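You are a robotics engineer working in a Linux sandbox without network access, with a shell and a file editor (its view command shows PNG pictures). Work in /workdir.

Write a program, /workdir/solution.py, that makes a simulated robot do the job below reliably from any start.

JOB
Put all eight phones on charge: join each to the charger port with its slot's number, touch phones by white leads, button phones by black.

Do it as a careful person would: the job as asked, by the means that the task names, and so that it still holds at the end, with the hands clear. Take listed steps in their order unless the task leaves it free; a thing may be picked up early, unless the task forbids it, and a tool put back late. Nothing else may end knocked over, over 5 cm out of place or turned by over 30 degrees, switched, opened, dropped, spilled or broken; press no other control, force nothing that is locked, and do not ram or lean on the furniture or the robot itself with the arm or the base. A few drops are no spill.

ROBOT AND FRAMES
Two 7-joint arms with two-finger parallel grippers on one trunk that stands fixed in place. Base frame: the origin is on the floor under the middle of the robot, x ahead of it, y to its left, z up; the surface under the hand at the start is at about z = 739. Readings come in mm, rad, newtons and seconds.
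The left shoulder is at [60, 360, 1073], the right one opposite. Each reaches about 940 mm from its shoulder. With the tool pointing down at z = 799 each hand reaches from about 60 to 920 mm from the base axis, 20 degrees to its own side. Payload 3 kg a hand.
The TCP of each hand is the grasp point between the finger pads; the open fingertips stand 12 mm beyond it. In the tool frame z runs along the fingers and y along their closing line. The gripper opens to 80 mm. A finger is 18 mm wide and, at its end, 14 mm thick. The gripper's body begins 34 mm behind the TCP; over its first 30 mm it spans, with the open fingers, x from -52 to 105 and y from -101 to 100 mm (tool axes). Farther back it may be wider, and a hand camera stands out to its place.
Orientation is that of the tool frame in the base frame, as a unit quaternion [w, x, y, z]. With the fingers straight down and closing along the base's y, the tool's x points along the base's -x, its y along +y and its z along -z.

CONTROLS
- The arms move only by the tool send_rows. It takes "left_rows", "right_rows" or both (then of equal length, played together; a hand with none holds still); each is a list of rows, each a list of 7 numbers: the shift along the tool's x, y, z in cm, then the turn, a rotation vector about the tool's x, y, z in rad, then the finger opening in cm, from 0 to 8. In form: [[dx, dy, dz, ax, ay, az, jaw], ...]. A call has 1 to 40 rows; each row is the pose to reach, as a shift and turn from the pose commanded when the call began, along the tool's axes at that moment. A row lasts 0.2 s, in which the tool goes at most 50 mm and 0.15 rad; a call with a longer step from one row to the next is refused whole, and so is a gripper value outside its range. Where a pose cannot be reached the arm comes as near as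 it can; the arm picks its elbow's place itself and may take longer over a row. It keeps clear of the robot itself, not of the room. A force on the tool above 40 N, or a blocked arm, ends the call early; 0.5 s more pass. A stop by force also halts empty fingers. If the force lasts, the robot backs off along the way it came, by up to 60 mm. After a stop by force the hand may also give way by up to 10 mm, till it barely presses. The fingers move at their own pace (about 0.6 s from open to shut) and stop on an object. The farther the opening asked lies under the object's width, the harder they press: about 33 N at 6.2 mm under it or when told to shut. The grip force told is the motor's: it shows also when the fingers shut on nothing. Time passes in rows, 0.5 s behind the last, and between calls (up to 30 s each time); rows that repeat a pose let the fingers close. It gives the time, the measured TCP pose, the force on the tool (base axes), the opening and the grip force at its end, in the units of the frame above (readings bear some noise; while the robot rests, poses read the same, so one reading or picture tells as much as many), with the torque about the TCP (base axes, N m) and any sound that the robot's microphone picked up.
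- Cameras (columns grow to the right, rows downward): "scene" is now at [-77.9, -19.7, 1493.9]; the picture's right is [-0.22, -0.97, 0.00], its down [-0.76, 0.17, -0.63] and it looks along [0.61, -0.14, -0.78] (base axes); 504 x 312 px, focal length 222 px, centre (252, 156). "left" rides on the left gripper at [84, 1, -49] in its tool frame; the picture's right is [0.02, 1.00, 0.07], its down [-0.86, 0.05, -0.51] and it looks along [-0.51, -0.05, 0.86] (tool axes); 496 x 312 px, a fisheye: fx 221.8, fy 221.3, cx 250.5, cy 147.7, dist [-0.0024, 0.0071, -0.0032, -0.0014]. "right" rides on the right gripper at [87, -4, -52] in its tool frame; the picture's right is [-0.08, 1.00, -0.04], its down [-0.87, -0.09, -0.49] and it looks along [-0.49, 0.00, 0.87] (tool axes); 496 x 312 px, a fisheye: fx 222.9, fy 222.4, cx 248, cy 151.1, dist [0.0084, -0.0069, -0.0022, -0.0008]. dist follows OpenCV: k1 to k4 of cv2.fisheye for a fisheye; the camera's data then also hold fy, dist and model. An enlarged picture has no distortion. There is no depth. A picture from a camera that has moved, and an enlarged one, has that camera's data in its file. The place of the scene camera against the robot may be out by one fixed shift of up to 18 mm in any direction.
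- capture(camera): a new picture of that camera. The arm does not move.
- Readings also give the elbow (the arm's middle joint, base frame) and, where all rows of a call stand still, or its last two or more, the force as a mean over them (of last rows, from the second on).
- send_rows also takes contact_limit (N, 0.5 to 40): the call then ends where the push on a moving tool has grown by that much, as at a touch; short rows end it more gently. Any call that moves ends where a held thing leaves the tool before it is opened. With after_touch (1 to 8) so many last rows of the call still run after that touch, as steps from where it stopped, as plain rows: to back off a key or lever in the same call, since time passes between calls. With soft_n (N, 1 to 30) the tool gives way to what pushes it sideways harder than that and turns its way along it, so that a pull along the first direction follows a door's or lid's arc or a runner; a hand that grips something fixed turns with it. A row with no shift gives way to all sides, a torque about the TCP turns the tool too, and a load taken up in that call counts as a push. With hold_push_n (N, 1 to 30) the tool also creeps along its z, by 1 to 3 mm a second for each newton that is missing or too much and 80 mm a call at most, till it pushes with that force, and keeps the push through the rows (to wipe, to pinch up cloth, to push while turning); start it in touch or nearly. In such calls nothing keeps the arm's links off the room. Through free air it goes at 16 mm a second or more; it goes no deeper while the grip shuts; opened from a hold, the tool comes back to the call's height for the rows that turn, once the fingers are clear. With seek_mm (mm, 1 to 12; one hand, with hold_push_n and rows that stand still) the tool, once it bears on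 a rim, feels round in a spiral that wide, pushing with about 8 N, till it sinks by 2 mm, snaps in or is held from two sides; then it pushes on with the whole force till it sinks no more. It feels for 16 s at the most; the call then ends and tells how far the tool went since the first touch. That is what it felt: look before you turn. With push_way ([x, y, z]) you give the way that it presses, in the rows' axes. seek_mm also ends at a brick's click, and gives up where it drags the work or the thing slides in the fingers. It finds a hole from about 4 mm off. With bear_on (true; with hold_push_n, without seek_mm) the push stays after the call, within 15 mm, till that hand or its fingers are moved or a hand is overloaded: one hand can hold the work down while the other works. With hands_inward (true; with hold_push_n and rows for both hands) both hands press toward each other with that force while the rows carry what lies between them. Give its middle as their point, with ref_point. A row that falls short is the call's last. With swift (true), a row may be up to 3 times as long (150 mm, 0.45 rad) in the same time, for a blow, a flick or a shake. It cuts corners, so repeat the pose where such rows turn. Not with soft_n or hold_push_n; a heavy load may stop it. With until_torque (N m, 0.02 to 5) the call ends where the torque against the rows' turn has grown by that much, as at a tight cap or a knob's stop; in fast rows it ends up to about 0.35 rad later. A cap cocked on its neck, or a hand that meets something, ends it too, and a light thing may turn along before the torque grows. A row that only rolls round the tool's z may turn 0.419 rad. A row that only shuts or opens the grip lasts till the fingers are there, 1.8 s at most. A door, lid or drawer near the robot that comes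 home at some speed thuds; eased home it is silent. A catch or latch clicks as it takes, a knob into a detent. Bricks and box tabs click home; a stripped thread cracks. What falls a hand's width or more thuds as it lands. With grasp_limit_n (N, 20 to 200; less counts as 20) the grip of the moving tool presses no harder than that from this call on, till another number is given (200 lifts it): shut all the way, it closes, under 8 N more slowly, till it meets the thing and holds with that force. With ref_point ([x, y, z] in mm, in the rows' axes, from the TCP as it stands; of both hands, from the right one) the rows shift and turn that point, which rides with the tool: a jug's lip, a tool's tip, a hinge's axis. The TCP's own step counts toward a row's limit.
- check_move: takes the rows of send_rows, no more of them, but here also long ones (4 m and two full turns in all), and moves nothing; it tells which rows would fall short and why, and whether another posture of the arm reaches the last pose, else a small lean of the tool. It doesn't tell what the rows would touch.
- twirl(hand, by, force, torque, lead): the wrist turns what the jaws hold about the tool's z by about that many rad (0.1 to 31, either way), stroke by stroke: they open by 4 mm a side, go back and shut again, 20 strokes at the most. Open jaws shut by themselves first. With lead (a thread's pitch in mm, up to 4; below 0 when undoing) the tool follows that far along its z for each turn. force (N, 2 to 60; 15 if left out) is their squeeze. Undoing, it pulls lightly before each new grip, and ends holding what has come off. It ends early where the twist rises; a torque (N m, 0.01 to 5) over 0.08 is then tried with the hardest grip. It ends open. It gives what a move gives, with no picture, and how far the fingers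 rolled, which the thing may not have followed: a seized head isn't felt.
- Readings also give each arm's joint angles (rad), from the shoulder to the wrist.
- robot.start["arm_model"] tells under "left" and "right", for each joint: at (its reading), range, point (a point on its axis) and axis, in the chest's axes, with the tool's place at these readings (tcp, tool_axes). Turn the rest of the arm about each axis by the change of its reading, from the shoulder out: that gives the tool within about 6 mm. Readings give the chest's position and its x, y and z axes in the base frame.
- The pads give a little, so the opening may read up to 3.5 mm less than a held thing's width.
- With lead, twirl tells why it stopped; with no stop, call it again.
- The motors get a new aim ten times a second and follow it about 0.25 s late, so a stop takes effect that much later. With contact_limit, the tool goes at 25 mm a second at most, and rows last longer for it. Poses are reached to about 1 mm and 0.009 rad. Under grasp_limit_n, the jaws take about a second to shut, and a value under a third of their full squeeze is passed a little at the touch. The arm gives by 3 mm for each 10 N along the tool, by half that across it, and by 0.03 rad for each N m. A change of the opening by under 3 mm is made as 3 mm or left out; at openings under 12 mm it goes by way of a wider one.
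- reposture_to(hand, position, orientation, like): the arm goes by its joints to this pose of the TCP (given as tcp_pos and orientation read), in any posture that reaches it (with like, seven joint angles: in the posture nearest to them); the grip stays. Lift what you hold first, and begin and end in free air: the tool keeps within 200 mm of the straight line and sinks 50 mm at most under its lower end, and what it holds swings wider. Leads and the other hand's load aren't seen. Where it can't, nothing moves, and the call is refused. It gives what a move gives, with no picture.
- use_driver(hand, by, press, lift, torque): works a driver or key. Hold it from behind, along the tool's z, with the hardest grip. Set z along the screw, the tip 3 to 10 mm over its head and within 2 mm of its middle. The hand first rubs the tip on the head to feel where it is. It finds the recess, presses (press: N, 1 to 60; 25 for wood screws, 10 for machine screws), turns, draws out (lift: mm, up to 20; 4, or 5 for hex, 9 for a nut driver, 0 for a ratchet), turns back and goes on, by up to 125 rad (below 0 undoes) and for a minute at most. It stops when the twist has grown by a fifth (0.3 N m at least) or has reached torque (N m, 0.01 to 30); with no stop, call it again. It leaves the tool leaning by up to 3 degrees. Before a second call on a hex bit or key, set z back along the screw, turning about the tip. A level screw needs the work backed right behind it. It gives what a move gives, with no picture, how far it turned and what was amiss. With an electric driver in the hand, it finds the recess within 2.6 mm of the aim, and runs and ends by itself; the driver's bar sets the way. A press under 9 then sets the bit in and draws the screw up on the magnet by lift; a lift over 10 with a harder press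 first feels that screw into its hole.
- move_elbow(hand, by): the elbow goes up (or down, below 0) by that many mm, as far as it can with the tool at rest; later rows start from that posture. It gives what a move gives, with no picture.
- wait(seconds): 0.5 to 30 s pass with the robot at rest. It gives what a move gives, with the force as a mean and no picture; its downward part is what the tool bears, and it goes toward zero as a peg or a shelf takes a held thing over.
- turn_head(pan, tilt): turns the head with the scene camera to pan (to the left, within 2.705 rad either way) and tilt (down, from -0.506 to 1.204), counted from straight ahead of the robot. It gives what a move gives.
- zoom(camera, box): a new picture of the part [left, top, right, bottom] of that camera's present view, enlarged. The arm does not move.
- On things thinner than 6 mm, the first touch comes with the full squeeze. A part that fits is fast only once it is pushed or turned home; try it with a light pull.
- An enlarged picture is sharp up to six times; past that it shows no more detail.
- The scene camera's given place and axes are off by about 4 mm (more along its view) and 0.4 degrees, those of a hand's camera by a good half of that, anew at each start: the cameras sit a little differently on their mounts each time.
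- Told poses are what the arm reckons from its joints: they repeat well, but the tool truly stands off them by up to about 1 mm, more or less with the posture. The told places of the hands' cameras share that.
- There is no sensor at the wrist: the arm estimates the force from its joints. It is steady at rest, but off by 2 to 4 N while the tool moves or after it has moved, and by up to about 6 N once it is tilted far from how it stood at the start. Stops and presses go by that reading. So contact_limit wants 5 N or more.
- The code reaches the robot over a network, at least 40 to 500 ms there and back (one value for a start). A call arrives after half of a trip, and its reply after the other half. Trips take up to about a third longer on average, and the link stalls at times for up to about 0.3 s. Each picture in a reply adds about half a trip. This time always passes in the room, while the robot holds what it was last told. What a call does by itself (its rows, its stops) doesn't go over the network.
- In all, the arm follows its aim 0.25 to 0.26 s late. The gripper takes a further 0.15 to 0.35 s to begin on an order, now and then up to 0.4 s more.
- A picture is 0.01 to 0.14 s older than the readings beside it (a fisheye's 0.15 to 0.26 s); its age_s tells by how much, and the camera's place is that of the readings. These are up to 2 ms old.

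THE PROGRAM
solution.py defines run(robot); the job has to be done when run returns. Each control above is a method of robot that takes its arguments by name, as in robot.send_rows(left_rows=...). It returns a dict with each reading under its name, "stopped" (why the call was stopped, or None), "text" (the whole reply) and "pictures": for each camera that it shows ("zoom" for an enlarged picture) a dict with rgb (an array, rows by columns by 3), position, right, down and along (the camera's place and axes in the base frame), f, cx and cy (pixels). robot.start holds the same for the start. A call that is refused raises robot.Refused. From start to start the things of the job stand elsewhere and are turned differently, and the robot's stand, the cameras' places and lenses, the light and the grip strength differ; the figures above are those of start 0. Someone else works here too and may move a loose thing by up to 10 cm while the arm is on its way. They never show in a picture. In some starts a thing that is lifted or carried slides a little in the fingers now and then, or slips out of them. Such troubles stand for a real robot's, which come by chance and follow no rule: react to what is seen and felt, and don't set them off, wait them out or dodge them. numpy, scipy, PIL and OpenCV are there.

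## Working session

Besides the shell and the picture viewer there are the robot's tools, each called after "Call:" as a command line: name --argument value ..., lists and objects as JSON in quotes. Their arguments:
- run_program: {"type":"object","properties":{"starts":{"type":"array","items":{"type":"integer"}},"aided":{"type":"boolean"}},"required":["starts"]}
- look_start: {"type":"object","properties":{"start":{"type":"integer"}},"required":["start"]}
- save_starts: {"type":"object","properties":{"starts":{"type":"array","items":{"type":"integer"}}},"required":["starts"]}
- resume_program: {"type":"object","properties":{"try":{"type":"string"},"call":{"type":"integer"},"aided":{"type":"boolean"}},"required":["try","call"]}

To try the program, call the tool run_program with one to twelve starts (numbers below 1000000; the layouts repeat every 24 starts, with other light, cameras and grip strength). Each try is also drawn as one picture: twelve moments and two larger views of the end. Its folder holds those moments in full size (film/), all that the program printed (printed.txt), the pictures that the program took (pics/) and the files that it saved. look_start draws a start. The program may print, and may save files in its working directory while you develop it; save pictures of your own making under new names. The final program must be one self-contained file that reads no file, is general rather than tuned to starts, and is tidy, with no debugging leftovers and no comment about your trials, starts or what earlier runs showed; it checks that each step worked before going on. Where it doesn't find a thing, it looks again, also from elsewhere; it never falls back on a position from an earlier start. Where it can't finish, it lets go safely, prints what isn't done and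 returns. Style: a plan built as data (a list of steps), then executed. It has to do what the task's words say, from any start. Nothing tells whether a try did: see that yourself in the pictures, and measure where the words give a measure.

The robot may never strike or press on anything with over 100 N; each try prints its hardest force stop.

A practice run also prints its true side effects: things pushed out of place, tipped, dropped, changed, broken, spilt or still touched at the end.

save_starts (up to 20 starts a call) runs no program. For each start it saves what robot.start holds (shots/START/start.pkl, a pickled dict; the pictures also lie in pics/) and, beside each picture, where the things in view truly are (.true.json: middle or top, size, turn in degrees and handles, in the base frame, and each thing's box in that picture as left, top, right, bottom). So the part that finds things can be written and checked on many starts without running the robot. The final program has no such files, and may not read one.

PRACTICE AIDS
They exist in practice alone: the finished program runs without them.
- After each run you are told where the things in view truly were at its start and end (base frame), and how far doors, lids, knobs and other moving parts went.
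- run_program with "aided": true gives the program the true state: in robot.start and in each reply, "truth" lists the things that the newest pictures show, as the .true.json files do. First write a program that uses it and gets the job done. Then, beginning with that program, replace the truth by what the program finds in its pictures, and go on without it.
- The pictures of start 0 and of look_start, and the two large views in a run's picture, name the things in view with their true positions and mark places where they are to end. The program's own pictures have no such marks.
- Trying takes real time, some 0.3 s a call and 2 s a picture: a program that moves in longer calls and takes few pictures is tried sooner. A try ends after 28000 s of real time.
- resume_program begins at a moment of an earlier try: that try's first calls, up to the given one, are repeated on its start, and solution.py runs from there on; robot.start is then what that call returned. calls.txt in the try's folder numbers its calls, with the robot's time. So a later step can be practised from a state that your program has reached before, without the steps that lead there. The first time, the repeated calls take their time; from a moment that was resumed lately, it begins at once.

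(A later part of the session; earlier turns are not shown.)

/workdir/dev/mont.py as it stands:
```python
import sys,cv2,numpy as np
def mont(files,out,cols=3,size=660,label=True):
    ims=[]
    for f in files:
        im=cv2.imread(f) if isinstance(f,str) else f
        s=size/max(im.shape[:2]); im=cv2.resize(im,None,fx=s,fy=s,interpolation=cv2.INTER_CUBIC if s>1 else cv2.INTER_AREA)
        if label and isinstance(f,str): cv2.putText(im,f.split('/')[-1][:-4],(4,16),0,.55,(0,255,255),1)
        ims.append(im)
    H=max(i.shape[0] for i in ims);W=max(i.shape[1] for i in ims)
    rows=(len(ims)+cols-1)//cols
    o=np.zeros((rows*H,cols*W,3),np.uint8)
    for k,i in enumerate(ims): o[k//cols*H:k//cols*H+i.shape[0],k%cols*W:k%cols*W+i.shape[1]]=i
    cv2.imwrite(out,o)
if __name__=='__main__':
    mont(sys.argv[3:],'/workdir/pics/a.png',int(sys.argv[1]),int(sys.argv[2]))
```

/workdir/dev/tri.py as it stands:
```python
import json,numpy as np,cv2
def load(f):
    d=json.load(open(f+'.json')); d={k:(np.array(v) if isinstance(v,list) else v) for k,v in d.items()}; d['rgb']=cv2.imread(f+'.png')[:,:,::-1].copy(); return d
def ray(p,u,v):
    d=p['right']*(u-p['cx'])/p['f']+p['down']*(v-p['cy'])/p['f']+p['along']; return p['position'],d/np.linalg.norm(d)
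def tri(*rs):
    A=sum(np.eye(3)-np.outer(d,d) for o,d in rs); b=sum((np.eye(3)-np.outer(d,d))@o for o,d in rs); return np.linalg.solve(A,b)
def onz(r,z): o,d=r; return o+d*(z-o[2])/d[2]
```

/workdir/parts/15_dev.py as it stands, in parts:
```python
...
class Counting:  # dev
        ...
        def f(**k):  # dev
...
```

```bash
cd /workdir && cat parts/80_job.py
```

```text
# ---------------------------------------------------------------- moving a lead on the bench

LANE_END = 405.0
SPRING = 0.6   # by this angle the bend in a lead's middle turns its plugs off the line between them


@dataclass
class Hold:
    """A place to take a lead, so far behind a plug; yaw is the way toward that plug's tip."""
    behind: float
    centre: np.ndarray
    yaw: float
    width: float
    camera_side: float
    lift: float
    litter: float

    def pose(self, centre, turned=0.0):
        tool = attitude(self.camera_side + turned, self.lift)
        return vec(*(centre - 5 * tool[:, 2])[:2], finger_drop(tool)), tool


def holds_on(chart, plug, cord):
    """The places where the hand has room to take the lead, the best first."""
    holds, cord = [], cord[4:]
    for flip, lift in ((0, 0), (np.pi, 0), (0, LEAN), (np.pi, -0.3)):
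        half = plug.kind.width / 2
        litter = chart.littered(plug.at(-11), plug.yaw, (-10, 11), (half + 3.5, half + 19))
        holds.append(Hold(0, plug.at(-11), plug.yaw, 2 * half, plug.yaw + flip, lift, litter))
    for i in range(4, 60, 3):
        yaw = np.arctan2(*(cord[i - 2] - cord[i + 2])[1::-1])
        if chart.read(chart.clutter, cord[i - 2:i + 3]).min() > 0.5:
            for skew in (0, 0.5, -0.5):
                litter = chart.littered(cord[i], yaw + skew, (-10, 11), (6 + 10 * abs(skew), 26))
                holds += [Hold(21 + 4 * i, cord[i], yaw + skew, 3.2, yaw + skew + flip, 0, litter)
                          for flip in (0, np.pi) if litter < 10]
    roomy = [hold for hold in holds if hand_gap(hold.pose(hold.centre)) > 5]
    return sorted(roomy, key=lambda hold: hold.behind + min(hold.litter, 50))


def crowding(chart, cord, spot):
    """How much of other leads lies around a spot."""
    return chart.littered(spot, np.pi / 2, (-25, 26), (0.5, 36), cord)


def clear_spot(chart, cord, spots, wanted):
    return min(spots, key=lambda spot: np.linalg.norm(spot - wanted) + 0.6 * crowding(chart, cord, spot))


def lane_spots(xs, ys, lane):
    return grid(xs, lane * np.array(ys), [0]).reshape(-1, 3)


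def end_spots(lane, ys):
    """Spots where leaning fingers have room for a phone plug that points outward."""
    ends = [Plug(CHARGER_PLUG, "", spot, lane * np.pi / 2, 1.0)
            for spot in lane_spots(np.arange(-120, -19, 10), ys, lane)]
    return [end.place for end in ends if end.place[0] < -115 or hand_gap(grasp_pose(end)) > 15]


def laid_plug(spot, lane, curl):
    """How a charger plug comes to lie that is put down on a spot; curl is the side its lead bends to."""
    yaw = curl * SPRING - lane * np.pi / 2
    return Plug(CHARGER_PLUG, "", spot + 15 * heading(yaw) + CHARGER_PLUG.thick / 2 * EZ, yaw, 1.0)


def laying_out(hold, lane, far_end, spot):
    """Ways to lift a lead clear and lay it along a lane, the held end toward the charger."""
    start, height = hold.pose(hold.centre), 440 - min(hold.behind, 160)
    above = vec(min(start[0][0], 180), np.sign(start[0][1]) * max(abs(start[0][1]), 280), height)
    hang = vec(far_end[0], far_end[1] - 70 * lane, height)
    corners = [vec(-90, -200 * lane, height + 30), vec(-90, 200 * lane, height + 30)] * int(above[1] * lane < 0)
    behind_rack = start[0][0] > 150 and abs(start[0][1]) < 280
    least = wrapped(-lane * np.pi / 2 - hold.yaw)
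    for tilt in (0, 0.35, 0.7):
        for turned in (least, least - np.copysign(2 * np.pi, least))[:1 + (abs(least) > 2)]:
            leaning = turn(EX * lane * tilt)
            tools = [leaning @ attitude(hold.camera_side + share * turned, 0) for share in (0, 0.5, 1)]
            end = hold.pose(spot + lane * min(hold.behind, 60) * EY, turned)
            yield [raised(start, 110), start, raised(start, 200 if behind_rack else 50),
                   (above, attitude(hold.camera_side, 0)), *[(corner, tools[0]) for corner in corners],
                   (((corners or [above])[-1] + hang) / 2, tools[1]), (hang, tools[2]),
                   (hang - 75 * EZ, tools[2]), raised(end, 50), end]


def shifting(hold, lane, spot):
    """Ways to lay the free end of a plugged lead on a spot in the lane, pointing outward."""
    start = hold.pose(hold.centre)
    turned = wrapped(lane * np.pi / 2 - hold.yaw)
    end = hold.pose(spot - lane * hold.behind * EY, turned)
    yield [raised(start, 110), start, raised(start, 70),
           ((start[0] + end[0]) / 2 + 80 * EZ, attitude(hold.camera_side + turned / 2, 0)),
           raised(end, 50), end]


def move_lead(arms, plug, holds, ways):
    """Take the lead at the first hold that an arm can manage, and put it down another way."""
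    for hold in holds[:16]:
        choice = choose(arms, ways(hold))
        if choice:
            break
    else:
        raise Setback("no hand has room to take the lead")
    arm, poses, options = choice
    note("move_lead", arm.name, plug.colour, plug.kind.width, plug.place, np.degrees(plug.yaw), "hold", hold.behind, hold.lift, hold.litter, "to", poses[-1][0])  # dev
    arm.travel(poses, WITH_CORDS, options)
    try:
        arm.follow([raised(poses[1], 30)], jaw=hold.width + (8 if hold.behind == 0 else 17))
        if hold.behind == 0:
            look_closer(arm, plug)
            hold.centre = plug.at(-11)
        grasp = hold.pose(hold.centre)
        rise = max(touch_bench(arm, grasp) + 0.7, 4.5 if hold.litter >= 10 else -9)
        arm.follow([raised(grasp, rise)])
        close_on(arm, hold.width)
        carry(arm, poses[2:-3], hold.width, pace=25, rest=3)
        carry(arm, [*poses[-3:-1], raised(poses[-1], 14)], hold.width)
    except Setback:
        back_out(arm, poses)
        raise
    arm.follow([raised(poses[-1], rise + 2)], pace=5)
    arm.glide(jaw=hold.width + 12, rest=2)
    arm.glide(arm.position + 100 * EZ, pace=30)


def ready_spots(arms, port, lane, curl):
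    """Spots in a lane from which an arm can take a charger plug to the port, with their costs."""
    costs = []
    for y in (-90, -30, 30, 90, 125, 155, 180):
        row = [spot for spot in lane_spots(np.arange(-70, -131, -10), [y], lane)
               if hand_gap(grasp_pose(laid_plug(spot, lane, curl))) > 14]
        if row and y > lane * port[1]:
            for spot in row[:1 if y < 100 else 5:2]:
                effort = min(arm.effort(carrying(laid_plug(spot, lane, curl), port)) for arm in arms)
                costs.append((effort + np.linalg.norm((spot - vec(-70, 130 * lane, 0)) / (250, 1500, 1)), spot))
                if effort > 1:
                    break
    note("ready_spots", lane, curl, [(round(float(c), 1), *s[:2].astype(int).tolist()) for c, s in costs])  # dev
    return costs


def lay_out(arms, chart, plug, cord, lane, spot):
    """Lay a loose lead open along a lane, with the given plug on the spot."""
    reach = min(lane * spot[1] + 285, LANE_END)
    far_end = clear_spot(chart, cord, end_spots(lane, [reach]), vec(-70, lane * reach, 0))
    note("lay_out", spot, far_end)  # dev
    move_lead(arms, plug, holds_on(chart, plug, cord), lambda hold: laying_out(hold, lane, far_end, spot))


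def shift_end(arms, chart, plug, lane, port):
    """Put the free end of a plugged lead where leaning fingers can take it."""
    cord, reach = chart.cord(plug), min(lane * port[1] + 320, 380)
    spot = clear_spot(chart, cord[:40], end_spots(lane, reach - vec(0, 25, 50, 75)), vec(-60, lane * reach, 0))
    move_lead(arms, plug, holds_on(chart, plug, cord), lambda hold: shifting(hold, lane, spot))


# ---------------------------------------------------------------- plugging in

# Where the plug's tip passes, counted from the mouth, and how much straighter the hand stands there.
TO_PORT = [(vec(-40, 12, 55), 0.35), (vec(-40, 2.5, 8), 0.14)]
TO_SOCKET = [(vec(-25, 0, 45), 0.44), (vec(-4, 0, 8), 0.0)]


def straightened(pose, shift, angle):
    return pose[0] + shift, turn(EY * angle) @ pose[1]


def carrying(plug, mouth):
    """The poses that take a lying plug and bring it upright into the mouth."""
    grasp = grasp_pose(plug)
    end = poised(mouth, plug.kind, relative((plug.place, turn(EZ * plug.yaw)), grasp))
    entry, near = [straightened(end, *stop) for stop in (TO_PORT if plug.kind is CHARGER_PLUG else TO_SOCKET)]
    middle = vec(min(entry[0][0] - 25, -20), (grasp[0][1] + entry[0][1]) / 2, entry[0][2])
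    halfway = attitude(plug.yaw + wrapped(np.pi - plug.yaw) / 2, 0)
    return [raised(grasp, 100), grasp, raised(grasp, 60), (middle, halfway), entry, near,
            raised(end, -plug.kind.pin)]


def plug_in(arm, plug, poses, mouth):
    """From above the plug, take it along the poses and seat it; returns the pose that held it there."""
    kind, views = plug.kind, []
    try:
        held = pick(arm, plug)
        for part in (poses[2:5], poses[5:6]):
            carry(arm, part, kind.width)
            views.append(arm.look(mouth, 20))
        held = measure_held(arm, kind, held)
        found, score = find_rim(views, mouth, kind.rim, 3.5, 3.5)
        note("mouth", arm.name, views[0].picture["call"], found - mouth, score, arm.joints)  # dev
        keep(f"mouth{views[0].picture['call']}", (*views, mouth, kind.width))  # dev
        mouth = found if score > 0.42 else mouth
        if kind is CHARGER_PLUG:
            level = poised(mouth, kind, held, -2)
            carry(arm, [straightened(level, vec(-40, 2.5, 0), 0.14), straightened(level, 2.5 * EY, 0)],
                  kind.width, pace=6)
        seat(arm, mouth, kind, held)
    except Setback:
        back_out(arm, poses)
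        raise
    let_go(arm, kind)
    arm.look(mouth + 12 * EZ, 40)  # dev
    here = arm.position, arm.tool
    arm.follow([straightened(here, vec(-14, 8, 45), 0.15), straightened(here, vec(-30, 20, 130), 0.5)])
    note("left it", arm.force)  # dev
    return poised(mouth, kind, held, kind.pin)


def unplug(arm, seated, poses):
    """Pull a charger plug from its port and put it back where it was taken."""
    before = straightened(seated, vec(-16, 0.7, 2), 0)
    way = [straightened(before, vec(-30, 20, 130), 0.5), straightened(before, vec(-24, 0, 10), 0.14), before]
    arm.travel([*way, raised(seated, 3), *poses[5:0:-1]], WITH_CORDS, arm.postures([*way, *poses[5:0:-1]]))
    try:
        arm.follow(way, jaw=CHARGER_PLUG.width + 2.6)
        arm.glide(seated[0] + vec(1.5, 0.7, 0), pace=3)
        arm.glide(seated[0] + vec(1.5, 0, 0))
        close_on(arm, CHARGER_PLUG.width)
        carry(arm, [raised(seated, 22)], CHARGER_PLUG.width, pace=2)
    finally:
        back_out(arm, poses)


# ---------------------------------------------------------------- the job

class Job:
    def __init__(self, robot):
        self.robot = robot
        self.arms = left, right = Arm(robot, "left"), Arm(robot, "right")
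        left.other, right.other = right, left
        self.arm_at = {1: left, -1: right}
        self.in_port = {}      # port number: side of the arm, pose and way by which its plug was seated
        self.in_phone = set()
        self.lanes = {}        # port number: side to which its lead was laid
        self.known_spots, self.tried_spots = {}, []
        self.other_ends = []   # where the other leads' phone plugs lay when the last lead was taken

    def clear_view(self):
        for arm in self.arms:
            if not arm.swing(PARKED):
                raise Setback(f"the {arm.name} arm can't be parked")

    def find_station(self):
        find_station(self.robot, self.arms)

    def calibrate(self, side):
        calibrate(self.arm_at[side])

    def charts(self, colour, sides, stands):
        """Charts from one stand after another, with their charger plugs and phone plugs."""
        for side in sides:
            for stand in stands:
                try:
                    chart = survey(self.arm_at[side], stand)
                except Setback:
                    continue
                plugs = chart.plugs(colour)
                note("plugs", [(p.kind.width, *p.place[:2].round().astype(int).tolist(), round(np.degrees(p.yaw)), round(float(p.likeness), 2)) for p in plugs])  # dev
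                yield (chart, [plug for plug in plugs if plug.kind is CHARGER_PLUG],
                       [plug for plug in plugs if plug.kind is not CHARGER_PLUG])

    def reach_for(self, chart, plug, mouth):
        """Bring an arm over a plug that it can take as it lies; returns the arm and its way on."""
        half = plug.kind.width / 2
        litter = chart.littered(plug.at(-GRIP_BACK), plug.yaw, (-5, 12), (half + 3.5, half + 19))
        note("takeable?", plug.kind.width, plug.place, np.degrees(plug.yaw), "litter", litter)  # dev
        choice = litter < 10 and choose(self.arms, [carrying(plug, mouth)])
        if not choice:
            return None, None
        arm, poses, options = choice
        arm.travel(poses, WITH_CORDS, options)
        return arm, poses

    def loose_lead(self, colour, lane):
        """A chart with a plug of a loose lead, a charger plug if one shows."""
        stands = [OVER_SIDE, OVER_BACK] if colour == "white" else [OVER_LANE, OVER_BACK]
        seen = []
        for chart, chargers, ends in self.charts(colour, (lane, -lane), stands):
            plain = [plug for plug in chargers if plug.likeness > 0.82]
            if plain:
                return chart, min(plain, key=lambda plug: plug.place[0] + 2 * chart.littered(
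                    plug.at(-11), plug.yaw, (-10, 11), (11.5, 27)))
            seen += [(chart, plug) for plug in chargers + ends]
        if not seen:
            raise Setback(f"no loose {colour} lead is to be seen")
        return max(seen, key=lambda sighting: sighting[1].likeness)

    def spots(self, number, lane, curl):
        if (number, lane, curl) not in self.known_spots:
            self.known_spots[number, lane, curl] = ready_spots(self.arms, PORTS[number], lane, curl)
        return self.known_spots[number, lane, curl]

    def plug_charger(self, number, usual_lane):
        colour, port = COLOURS[number], PORTS[number]
        detours = {usual_lane: 0, -usual_lane: 0.35}
        side = min(detours, key=lambda lane: detours[lane] + min(c for c, _ in self.spots(number, lane, lane)))
        chart, plug = self.loose_lead(colour, side)
        for _ in range(3):
            cord = chart.cord(plug)
            curl = 1 if (cord[-1] - plug.place) @ heading(plug.yaw + np.pi / 2) > 0 else -1
            offers = [(cost + 0.7 * (lane != side) + crowding(chart, cord, spot) / 300
                       + 0.2 * self.tried_spots.count((number, *spot)), lane, spot)
                      for lane in detours for cost, spot in self.spots(number, lane, curl)]
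            _, lane, spot = min(offers, key=lambda offer: offer[0])
            self.tried_spots.append((number, *spot))
            lay_out(self.arms, chart, plug, cord, lane, spot)
            chart, chargers, ends = next(self.charts(colour, [lane], [OVER_LANE, OVER_SIDE]))
            if not chargers:
                break
            plug = min(chargers, key=lambda plug: np.linalg.norm((plug.place - spot) * (2, 1, 1)))
            end = chart.partner(plug, ends)
            if np.linalg.norm(plug.place - spot) > 70 or end and lane * (end.place[1] - port[1]) < 255:
                continue
            arm, poses = self.reach_for(chart, plug, port)
            if arm:
                self.other_ends = [other.place for other in ends if end and other is not end]
                self.in_port[number] = arm.side, plug_in(arm, plug, poses, port), poses
                self.lanes[number] = lane
                return
        raise Setback(f"no {colour} lead could be laid ready")

    def free_end(self, number):
        """A chart with the phone plug of the lead in that port, if it lies on the bench."""
        port, lane = PORTS[number], self.lanes[number]
        for chart, chargers, ends in self.charts(COLOURS[number], (lane, -lane), [OVER_LANE, OVER_SIDE]):
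            taken = [chart.partner(plug, ends) for plug in chargers]
            free = [end for end in ends if end not in taken and np.linalg.norm(end.place - port) < CORD + 30
                    and all(np.linalg.norm(end.place - place) > 12 for place in self.other_ends)]
            merits = {end: end.likeness + 0.06 * unit(end.place - port) @ heading(end.yaw) for end in free}
            if free and max(merits.values()) > 0.8:
                return chart, max(free, key=merits.get)
        return None, None

    def plug_phone(self, number):
        for _ in range(4):
            chart, plug = self.free_end(number)
            if not plug:
                break
            arm, poses = self.reach_for(chart, plug, SOCKETS[number])
            if arm:
                plug_in(arm, plug, poses, arm.sockets[number])
                self.in_phone.add(number)
                return
            shift_end(self.arms, chart, plug, self.lanes[number], PORTS[number])
        side, seated, poses = self.in_port[number]
        note("UNPLUG", number)  # dev
        unplug(self.arm_at[side], seated, poses)
        del self.in_port[number]
        raise Setback("the lead's free end could not be taken")

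    def connect(self, number, lane):
        if number not in self.in_port:
            self.plug_charger(number, lane)
            snapshot(self, self.index)  # dev
        self.plug_phone(number)

    def inspect(self):
        for arm in self.arms:
            for stand in ((vec(0, arm.side * 60, 330), attitude(np.pi, -0.15)), (vec(-90, arm.side * 60, 270), attitude(np.pi, -0.45))):
                try:
                    arm.travel([stand], WITH_CORDS)
                except Setback:
                    continue
                keep(f"inspect{CALLS[0]}", tuple(arm.look(middle, radius) for middle, radius in [(vec(0, 0, 40), 130), (vec(128, 88, 160), 95), (vec(128, -88, 160), 95)]))  # dev

    def withdraw(self):
        for arm in self.arms:
            arm.park()
        self.robot.zoom(camera="scene", box=[190, 90, 314, 190])  # dev


PLAN = [("clear_view",), ("find_station",), ("calibrate", 1), ("calibrate", -1),
        ("connect", 8, -1), ("connect", 7, -1), ("connect", 6, 1), ("connect", 5, 1),
        ("connect", 4, -1), ("connect", 3, -1), ("connect", 2, 1), ("connect", 1, 1),
        ("inspect",), ("withdraw",)]
TRIES = 4


def run(robot):
    robot, job, first = dev_start(robot)  # dev
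    for job.index, (name, *arguments) in list(enumerate(PLAN))[first:]:
        for attempt in range(TRIES):
            note("STEP", name, *arguments)  # dev
            snapshot(job, job.index)  # dev
            try:
                getattr(job, name)(*arguments)
                break
            except Setback as setback:
                note("SETBACK", setback)  # dev
        else:
            print("Not done:", name, *arguments)
            return job.withdraw()
```

```bash
cd /workdir && cat dev/lib.py dev/sum.py dev/show.py dev/mk.py; ls runs | tail -30
```

```text
import glob,sys,json,os,time,pickle
for _f in sorted(glob.glob('/workdir/parts/*.py')): exec(compile(open(_f).read(),_f,'exec'))
sys.path.insert(0,'/workdir/dev')
from tri import load
from mont import mont
np.set_printoptions(precision=2,suppress=True,linewidth=170)
def save(img,name='a'): cv2.imwrite(f'/workdir/pics/{name}.png',np.clip(img,0,255).astype(np.uint8)[:,:,::-1])
def tile(ims,cols):
    H=max(i.shape[0] for i in ims);W=max(i.shape[1] for i in ims);rows=-(-len(ims)//cols)
    o=np.zeros((rows*(H+2),cols*(W+2),3),np.float32)
    for k,i in enumerate(ims): o[k//cols*(H+2):k//cols*(H+2)+i.shape[0],k%cols*(W+2):k%cols*(W+2)+i.shape[1]]=i
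    return o
def picof(run,call):
    calls=[l.split() for l in open(f'{run}/calls.txt')]
    z=[int(c[0]) for c in calls if len(c)>3 and c[3]=='zoom']
    files=sorted(glob.glob(f'{run}/pics/*_zoom.png'),key=lambda f:int(os.path.basename(f).split('_')[0]))
    z=z[len(z)-len(files):]
    return load(files[z.index(call)][:-4])
def px(p,s=1): return (int(round((519-p[1])*s)),int(round((329-p[0])*s)))
def draw(chart,plugs=(),lines=(),layer=None):
    im=np.ascontiguousarray(np.clip((chart.image if layer is None else np.dstack([layer]*3))[::-1,::-1],0,255).astype(np.uint8))
    for l in lines:
        for p in l: cv2.circle(im,px(p),1,(0,255,255),-1)
    for p in plugs:
        c=(255,0,0) if p.kind is CHARGER_PLUG else (0,255,0)
        cv2.line(im,px(p.at(-24)),px(p.at(0)),c,1);cv2.circle(im,px(p.at(p.kind.pin)),2,c,-1)
        cv2.putText(im,f'{p.likeness:.2f}',px(p.place+vec(12,20,0)),0,.4,c,1)
    return im
def charts(s,r='012'):
    run=f'runs/{r}_start{s}';d=pickle.load(open(run+'/frames.pkl','rb'))
    return {n:Chart([View(picof(run,k),d[n][0],d[n][1]) for k in d[n][2]]) for n in d}
KINDS={16:CHARGER_PLUG,12:PHONE_PLUGS['white'],10:PHONE_PLUGS['black'],9.5:PHONE_PLUGS['black'],12.4:PHONE_PLUGS['white']}
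def asview(d):
    v=View.__new__(View); v.__dict__.update(d); v.blurred={}; return v
def overlay(v,edges,s=1,col=(0,255,0)):
    im=cv2.resize(np.ascontiguousarray(v.picture['rgb']),None,fx=s,fy=s,interpolation=cv2.INTER_CUBIC)
    for a,b in (v.pixels(edges)+.5)*s-.5: cv2.line(im,tuple(int(x*16) for x in a),tuple(int(x*16) for x in b),col,1,cv2.LINE_AA,4)
    return im
def fits(run):
    for f in sorted(glob.glob(run+'/fit*.pkl'),key=lambda f:int(f.split('fit')[-1][:-4])):
        d,w,pose=pickle.load(open(f,'rb'))[:3]; yield asview(d),KINDS[w],pose
class Mock:
    class Refused(Exception): pass
    def __init__(s,n):
        s.start=pickle.load(open(f'/workdir/shots/{n}/start.pkl','rb')); s.state=dict(s.start); s.n=0
        s.link={h:Linkage(s.start['arm_model'][h],vec(*s.start['chest position']),BASE) for h in ('left','right')}
    def put(s,h,q):
        p,T=[a[0] for a in s.link[h].forward(np.array(q)[None])[:2]]
        s.state=dict(s.state,**{h+'_joint angles':list(q),h+'_tcp_pos':p,h+'_orientation':np.roll(Rotation.from_matrix(T).as_quat(),1)},stopped=None,text=''); s.n+=1; return s.state
    def reposture_to(s,hand,position,orientation,like): return s.put(hand,like)
    def send_rows(s,**k):
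        h='left' if 'left_rows' in k else 'right'; q=np.array(s.state[h+'_joint angles'])[None]; p,T=[a[0] for a in s.link[h].forward(q)[:2]]; ok=True
        for r in np.array(k[h+'_rows']): q,g=s.link[h].inverse(q,p+T@r[:3]*10,T@turn(r[3:6]),5); ok&=g[0]
        r=s.put(h,q[0]); r['text']='' if ok else 'out of reach'; return r
def mock(n):
    r=Mock(n); L,R=Arm(r,'left'),Arm(r,'right'); L.other,R.other=R,L
    d=pickle.load(open(f'/workdir/runs/012_start{n}/frames.pkl','rb'))
    for a in (L,R): a.set_frame(d[a.name][0]); a.swing(PARKED)
    return L,R
def trace(run):
    out=[];f=open(f'/workdir/runs/{run}/trace.pkl','rb')
    while True:
        try: out.append(pickle.load(f))
        except EOFError: return out
def state(run,call):
    import re
    n=max(k for k in (int(re.findall(r'state(\d+)',f)[0]) for f in glob.glob(f'/workdir/runs/{run}/state*.pkl')) if k<=call)
    return pickle.load(open(f'/workdir/runs/{run}/state{n}.pkl','rb'))
def mock_at(run,call):
    st=state(run,call); r=Mock.__new__(Mock); r.start=st['start']
    for p in r.start['pictures'].values(): p['rgb']=np.zeros(p['rgb'],np.uint8)
    r.n=0; r.link={h:Linkage(r.start['arm_model'][h],vec(*r.start['chest position']),BASE) for h in ('left','right')}
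    r.state=[t[3] for t in trace(run) if t[0]<=call and 'left_tcp_pos' in t[3]][-1]
    job=Job(r); job.__dict__.update(st['job'])
    for a in job.arms: a.__dict__.update(st['arms'][a.name]); a.reply=r.state; a.set_frame(a.frame)
    return job
Mock.check_move=lambda s,**k: {'text':'all'}
"""sum.py RUN [starts]: one compact line of events for each try"""
import sys,glob,re
for f in sorted(glob.glob(f'/workdir/runs/{sys.argv[1]}_start*/log.txt'),key=lambda f:int(re.findall(r'start(\d+)',f)[0])):
    s=re.findall(r'start(\d+)',f)[0]
    if sys.argv[2:] and s not in sys.argv[2:]: continue
    out=[];probes=0
    for l in open(f):
        m=re.match(r'\[(\d+) (\d+)s\] +(.*)',l)
        if not m: continue
        c,t,x=m.groups(); w=x.split()
        if x.startswith('STEP connect'): out.append(f'#{w[2]}@{c}')
        elif w[0]=='probe': probes+=1
        elif w[0]=='SEATED': out.append(('C' if w[1]=='16' else 'P')+(str(probes) if probes>1 else '')); probes=0
        elif w[0]=='move_lead': out.append('m' if w[3]=='16' else 's')
        elif w[0]=='SETBACK': out.append(f'!{c}:'+' '.join(w[1:]).replace('the ','')[:26]); probes=0
        elif w[0] in('UNPLUG','PRESS','REFUSED','CANNOT','STOPPED','SHORT','FORCE','PULLED','MOVED','EMPTY'): out.append(f'{w[0]}@{c}')
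    o=[]
    for e in out:
        if o and e[0]!='#' and '@' in e and o[-1].split('@')[0]==e.split('@')[0]: o[-1]+='+'
        else: o.append(e)
    print(s,f'({t}s):',' '.join(o))
"""show.py run cols size calls..."""
import sys,glob,os,cv2
sys.path.insert(0,'/workdir/dev')
from mont import mont
def fileof(run,call):
    run='/workdir/runs/'+run
    z=[int(c[0]) for c in (l.split() for l in open(f'{run}/calls.txt')) if len(c)>3 and c[3]=='zoom']
    files=sorted(glob.glob(f'{run}/pics/*_zoom.png'),key=lambda f:int(os.path.basename(f).split('_')[0]))
    z=z[len(z)-len(files):]
    k=min(range(len(z)),key=lambda i:abs(z[i]-call)); return files[k],z[k]
if __name__=='__main__':
    run=sys.argv[1]; ims=[]; size=int(sys.argv[3])
    for a in sys.argv[4:]:
        if '_' in a: run=a; continue
        if a[0]=='c': f,c=f'/workdir/runs/{run}/chart{int(a[1:]):04d}.png',a
        elif a=='end': f,c=sorted(glob.glob(f'/workdir/runs/{run}/film/*'))[-1],a
        else: f,c=fileof(run,int(a))
        im=cv2.imread(f); s=size/max(im.shape[:2]); im=cv2.resize(im,None,fx=s,fy=s,interpolation=cv2.INTER_AREA if s<1 else cv2.INTER_CUBIC)
        cv2.putText(im,f'{run[9:]}:{c}',(4,16),0,.55,(0,255,255),1); ims.append(im)
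    mont(ims,'/workdir/pics/a.png',int(sys.argv[2]),size)
"""mk.py [run call] [extra.py]: builds solution.py, with the state for a resume"""
import sys,glob,base64,re
a=sys.argv[1:]
src=''.join(open(f).read() for f in sorted(glob.glob('/workdir/parts/*.py')))
if a and a[-1].endswith('.py'): src+='\n'+open(a.pop()).read()
if a:
    run,call=a[0],int(a[1])
    n=max(k for k in (int(re.findall(r'state(\d+)',f)[0]) for f in glob.glob(f'/workdir/runs/{run}/state*.pkl')) if k<=call)
    src=src.replace('RESUME = None',f'RESUME = ({call}, {base64.b64encode(open(f"/workdir/runs/{run}/state{n}.pkl","rb").read())!r})')
    print('state',n)
compile(src,'solution.py','exec')
open('/workdir/solution.py','w').write(src)
012_start2
012_start3
012_start4
012_start5
012_start6
012_start7
012_start8
012_start9
013_start1
013_start3
013_start9
014_start1
014_start3
014_start9
015_start3
016_start1
016_start3
016_start9
017_start0
017_start1
017_start10
017_start11
017_start2
017_start3
017_start4
017_start5
017_start6
017_start7
017_start8
017_start9
```

```bash
cd /workdir && python dev/sum.py 017; ls runs/017_start11 | head -20; ls runs/017_start11/film; df -h /workdir | tail -1
```

```text
0 (664s): #8@34 m m C s PRESS@193 !211:plug does not snap home #8@211 s CANNOT@244+ P #7@276 !292:no hand has room to take l #7@292 !308:no hand has room to take l #7@308 m CANNOT@326++ !328:right arm finds no way #7@328 m CANNOT@345++ !347:right arm finds no way
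1 (371s): #8@35 m CANNOT@45 REFUSED@48 CANNOT@49+ REFUSED@57 CANNOT@58+ REFUSED@64 CANNOT@65 !65:right arm finds no way #8@65 m !158:plug does not go in #8@158 m m !195:fingers do not hold what t #8@195 m !212:fingers do not hold what t
2 (646s): #8@39 m C s !135:fingers do not hold what t #8@135 s s s s UNPLUG@223 !236:lead's free end could not  #8@236 m !347:plug does not go in #8@347 m PRESS@426 !442:plug does not snap home
3 (465s): #8@38 m C CANNOT@105 P #7@133 m C !211:fingers do not hold what t #7@211 !227:fingers do not hold what t #7@227 !243:fingers do not hold what t #7@243 !259:fingers do not hold what t
4 (464s): #8@34 m C s P #7@148 m CANNOT@157++++++++ !180:right arm finds no way #7@180 m CANNOT@190++++++++ !206:right arm finds no way #7@206 m CANNOT@216++++++++ !241:right arm finds no way #7@241 m CANNOT@251++++++++ !275:right arm finds no way
5 (252s): #8@39 m C3 s !125:fingers do not hold what t #8@125 s !143:fingers do not hold what t #8@143 s !161:fingers do not hold what t #8@161 s !179:fingers do not hold what t
6 (284s): #8@39 m REFUSED@68 SHORT@69 REFUSED@70 SHORT@71 REFUSED@72 SHORT@73 REFUSED@74 SHORT@75 REFUSED@76 SHORT@77 REFUSED@78 SHORT@79 REFUSED@80 SHORT@81 REFUSED@82 SHORT@83 REFUSED@84 SHORT@85 !85:left arm finds no way #8@85 m m !123:fingers do not hold what t #8@123 !130:no hand has room to take l #8@130 !136:no hand has room to take l
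7 (151s): #8@39 !45:no hand has room to take l #8@45 !51:no hand has room to take l #8@51 !57:no hand has room to take l #8@57 !63:no hand has room to take l
8 (618s): #8@39 m m CANNOT@72++ !74:right arm finds no way #8@74 REFUSED@75 m C s !154:plug is not where it was #8@154 s REFUSED@167 CANNOT@168 REFUSED@170 CANNOT@171 REFUSED@174 P2 #7@246 m !352:plug does not go in #7@352 REFUSED@353 m !376:plug is not where it was #7@376 m !397:plug is not where it was #7@397 m !417:plug is not where it was
9 (484s): #8@39 m C CANNOT@105 P #7@132 m C3 CANNOT@210 !220:fingers do not hold what t #7@220 !237:fingers do not hold what t #7@237 !253:fingers do not hold what t #7@253 !270:fingers do not hold what t
10 (463s): #8@39 m !137:plug does not go in #8@137 REFUSED@138 m PRESS@193 !206:plug does not snap home #8@206 m !231:fingers do not hold what t #8@231 m !255:fingers do not hold what t
11 (1464s): #8@39 m PRESS@102 P4 #7@147 m m C6 CANNOT@270 P #6@299 m PRESS@356 s !407:fingers do not hold what t #6@407 !426:fingers do not hold what t #6@426 P #5@461 m PRESS@519 !549:fingers do not hold what t #5@549 P #4@584 m FORCE@603 PRESS@641 CANNOT@663 P4 #3@698 m m C2 s !819:fingers do not hold what t #3@819 !837:fingers do not hold what t #3@837 !855:fingers do not hold what t #3@855 !873:fingers do not hold what t
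calls.txt
chart0045.png
chart0066.png
chart0120.png
chart0153.png
chart0174.png
chart0196.png
chart0268.png
chart0306.png
chart0329.png
chart0375.png
chart0395.png
chart0414.png
chart0433.png
chart0467.png
chart0491.png
chart0539.png
chart0556.png
chart0592.png
chart0613.png
00_0s.png
01_38s.png
02_100s.png
03_166s.png
04_233s.png
05_344s.png
06_475s.png
07_662s.png
08_882s.png
09_1090s.png
10_1275s.png
11_1469s.png
/dev/vda        252G  2.6G   79G   4% /
```

View /workdir/start0/pics/000_scene.png

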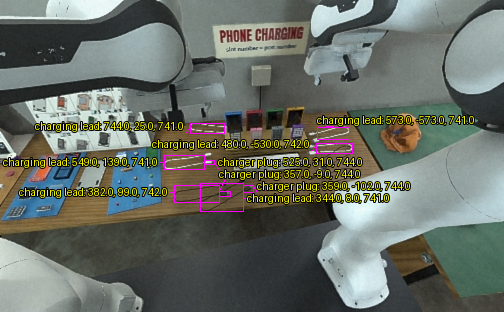

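```bash
cd /workdir && for s in 3 9 5 11 2 6 1 10; do echo "== $s"; grep -B6 "SETBACK the fingers do not" runs/017_start$s/log.txt | grep -E "touch|closed|SETBACK|BACK OUT|move_lead|takeable" | cut -c1-150 | head -12; done
```

```text
== 3
[201 378s] takeable? 9.50 [ -47.   -366.67    4.75] -100.00 litter 0
[207 392s] touch 0.23 [ 2.1  -2.96  1.6 ]
[209 395s] closed 9.50 12.10 27.9
[209 395s] BACK OUT 0 True
[211 399s] SETBACK the fingers do not hold what they should
[217 401s] takeable? 9.50 [ -48.08 -366.82    4.75] -100.00 litter 0
[223 415s] touch 0.23 [ 0.81 -1.55  4.2 ]
[225 418s] closed 9.50 11.80 28.0
[225 418s] BACK OUT 0 True
[227 421s] SETBACK the fingers do not hold what they should
[233 424s] takeable? 9.50 [ -48.67 -366.88    4.75] -98.00 litter 0
[239 437s] touch 0.23 [ 2.72 -1.72  3.3 ]
== 9
[216 405s] touch 1.16 [-1.62  0.95  0.3 ]
[218 408s] closed 9.50 12.20 31.0
[218 408s] BACK OUT 0 True
[220 412s] SETBACK the fingers do not hold what they should
[227 415s] takeable? 9.50 [ -41.67 -351.88    4.75] -98.00 litter 2
[233 430s] touch 1.06 [-2.45 -0.48 -0.9 ]
[235 432s] closed 9.50 12.20 31.1
[235 432s] BACK OUT 0 True
[237 436s] SETBACK the fingers do not hold what they should
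[243 438s] takeable? 9.50 [ -42.67 -352.88    4.75] -98.00 litter 2
[249 453s] touch 0.96 [-3.05  1.79  0.7 ]
[251 456s] closed 9.50 12.20 31.1
== 5
[114 172s] move_lead left black 9.50 [-45.66 210.92   4.75] 94.00 hold 0 0 0 to [-120.  215.   12.]
[121 184s] touch 1.03 [ 1.72  0.79 -0.4 ]
[123 187s] closed 9.50 11.90 38.0
[123 187s] BACK OUT 0 True
[125 190s] SETBACK the fingers do not hold what they should
[132 193s] move_lead left black 9.50 [-45.59 210.92   4.75] 94.00 hold 0 0 0 to [-120.  215.   12.]
[139 205s] touch 1.33 [0.19 1.03 1.8 ]
[141 207s] closed 9.50 11.50 38.0
[141 207s] BACK OUT 0 True
[143 210s] SETBACK the fingers do not hold what they should
[150 213s] move_lead left black 9.50 [-46.42 210.99   4.75] 92.00 hold 0 0 0 to [-120.  215.   12.]
[157 225s] touch 1.13 [ 0.06 -0.6   1.7 ]
== 11
[395 680s] takeable? 9.50 [-76.36 259.93   4.75] 96.00 litter 0
[402 694s] touch 3.77 [-0.96  1.31  3.5 ]
[404 697s] closed 9.50 11.50 34.9
[404 697s] BACK OUT 1 True
[407 701s] SETBACK the fingers do not hold what they should
[414 705s] takeable? 9.50 [-76.93 259.99   4.75] 98.00 litter 2
[421 719s] touch 3.97 [-0.12  1.62  3.8 ]
[423 722s] closed 9.50 11.20 34.9
[423 722s] BACK OUT 1 True
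[426 726s] SETBACK the fingers do not hold what they should
[539 916s] takeable? 9.50 [-23.59 299.92   4.75] 94.00 litter 0
[545 931s] touch -0.73 [ 1.7   1.73 -1.1 ]
== 2
[122 188s] takeable? 9.50 [-116.35 -388.95    4.75] -100.00 litter 0
[130 206s] touch 4.65 [ 1.43 -1.57  1.3 ]
[132 208s] closed 9.50 11.60 27.0
[132 208s] BACK OUT 1 True
[135 212s] SETBACK the fingers do not hold what they should
== 6
[113 224s] move_lead right black 16 [ -53.66 -134.57    4.5 ] 140.00 hold 85 0 0 to [ -90. -240.   12.]
[119 244s] touch 0.28 [ 2.51 -0.29  1.9 ]
[121 247s] closed 3.20 0.60 42.1
[121 247s] BACK OUT 0 False
[123 251s] SETBACK the fingers do not hold what they should
== 1
[185 320s] move_lead right black 16 [ -60.66 -133.57    4.5 ] 140.00 hold 133 0 5 to [-70. 215.  12.]
[191 339s] touch -0.07 [ 0.16 -0.61 -0.7 ]
[193 341s] closed 3.20 15.10 39.5
[193 341s] BACK OUT 0 True
[195 344s] SETBACK the fingers do not hold what they should
[202 349s] move_lead right black 16 [ -59.89 -134.21    4.5 ] 140.00 hold 133 0 7 to [-70. 240.  12.]
[208 365s] touch 0.03 [-1.24 -0.73  0.1 ]
[210 367s] closed 3.20 15.10 38.8
[210 367s] BACK OUT 0 True
[212 371s] SETBACK the fingers do not hold what they should
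== 10
[219 398s] move_lead right black 16 [ -93.9  -110.95    4.5 ] 46.00 hold 0 0 20 to [-120. -125.   12.]
[227 418s] touch 16.25 [1.71 0.56 4.2 ]
[229 421s] closed 16.00 0.00 28.6
[229 421s] BACK OUT 2 False
[231 425s] SETBACK the fingers do not hold what they should
[244 439s] move_lead right black 16 [-102.36 -107.63    4.5 ] 54.00 hold 0 0 0 to [-120. -125.   12.]
[251 456s] touch 8.95 [ 0.79 -0.42  1.2 ]
[253 459s] closed 16.00 0.00 31.7
[253 459s] BACK OUT 1 False
[255 463s] SETBACK the fingers do not hold what they should
```

```bash
cd /workdir && grep -h closed runs/017_start*/log.txt | awk '{print $4, $5}' | sort -n -k1,1 -k2,2 | awk '{a[$1]=a[$1]" "$2} END {for (k in a) print k":"a[k]}'
```

```text
12.00: 11.90
9.50: 8.20 8.20 8.20 8.20 8.60 8.80 8.80 8.80 8.80 8.80 8.80 8.80 8.80 8.90 8.90 9.00 11.20 11.50 11.50 11.50 11.60 11.80 11.80 11.80 11.90 11.90 11.90 12.10 12.20 12.20 12.20 12.20
12: 11.90 13.60 13.60 13.60 13.60
16.00: 0.00 0.00 15.00 15.00 15.00 15.00 15.00 15.00 15.00 15.00 15.00 15.00 15.00 15.00 15.10 15.10 15.10 15.10 15.10 15.10 15.20 15.20 15.20 15.20 15.20 15.20 15.20 15.20
3.20: 0.60 1.60 1.80 1.80 2.40 2.60 2.60 15.10 15.10
16: 15.20 15.20 15.20 15.30 15.40 15.40 15.40 15.40 15.40 15.40 15.40 15.40 15.40 15.40 15.50 15.50 15.50 15.50 15.50 15.50 15.50 15.50
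```

```bash
cd /workdir && python dev/show.py 017_start3 4 380 205 221 017_start9 214 017_start5 119 017_start11 400 543 813 017_start2 128
```

```text
(no output)
```

View /workdir/pics/a.png

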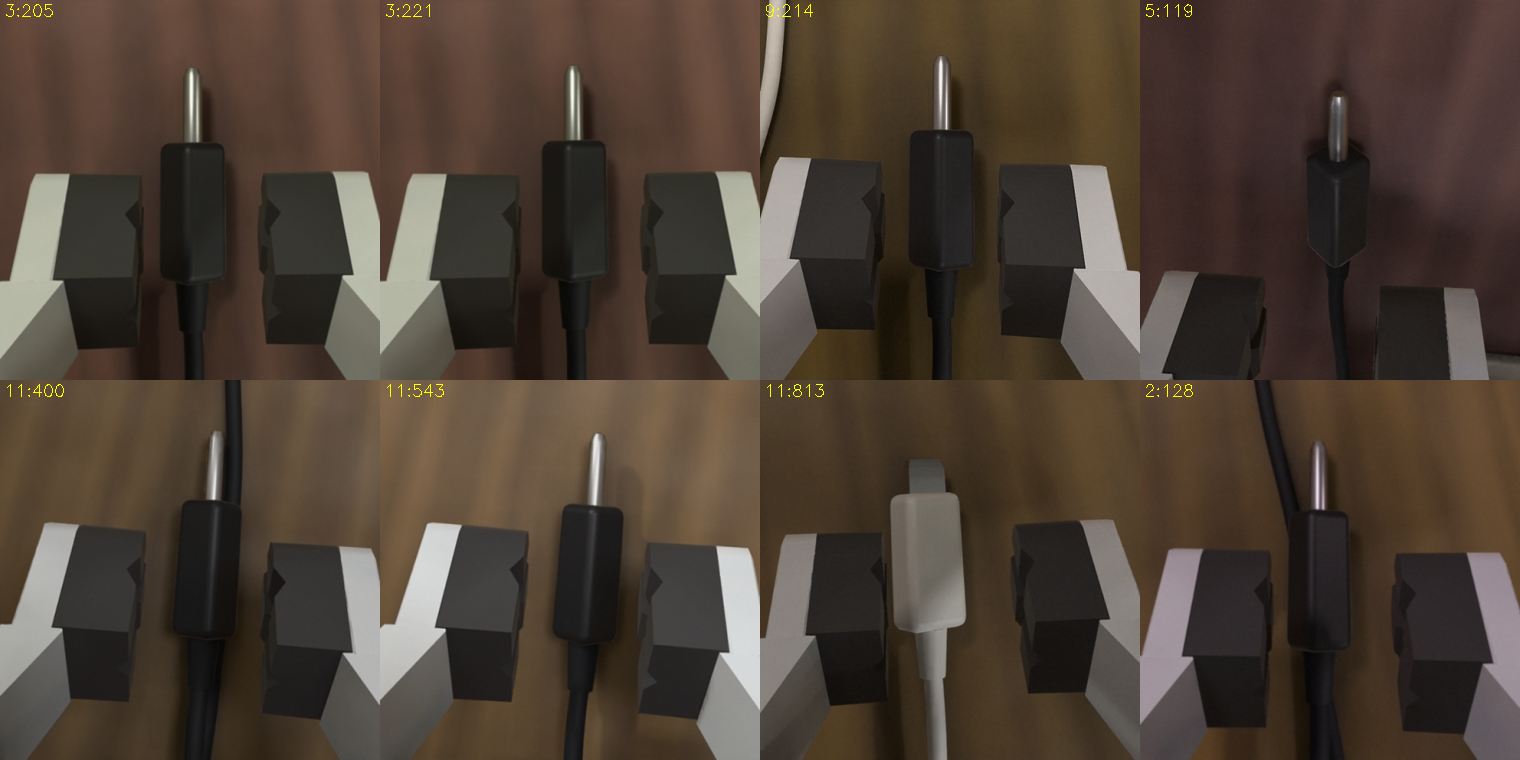

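```bash
cd /workdir && ls runs/017_start11/chart* runs/017_start3/chart* | xargs -n1 basename | tr '\n' ' '; python - <<'E'
import cv2,numpy as np
ims=[]
for r,c in [('3',102),('3',201),('11',659),('11',785)]:
    import glob
    fs=sorted(glob.glob(f'/workdir/runs/017_start{r}/chart*.png'),key=lambda f:abs(int(f[-8:-4])-c))
    im=cv2.imread(fs[0])[100:540,480:1020]; im=cv2.resize(im,None,fx=1.3,fy=1.3); cv2.putText(im,fs[0][-22:],(4,16),0,.55,(0,255,255),1); ims.append(im)
cv2.imwrite('/workdir/pics/a.png',np.vstack([np.hstack(ims[:2]),np.hstack(ims[2:])]))
E
python -c "import mujoco" ; pip list 2>/dev/null | head -40
```

```text
chart0045.png chart0066.png chart0120.png chart0153.png chart0174.png chart0196.png chart0268.png chart0306.png chart0329.png chart0375.png chart0395.png chart0414.png chart0433.png chart0467.png chart0491.png chart0539.png chart0556.png chart0592.png chart0613.png chart0662.png chart0704.png chart0725.png chart0747.png chart0789.png chart0808.png chart0826.png chart0844.png chart0862.png chart0044.png chart0065.png chart0104.png chart0139.png chart0160.png chart0201.png chart0217.png chart0233.png chart0249.png 
```

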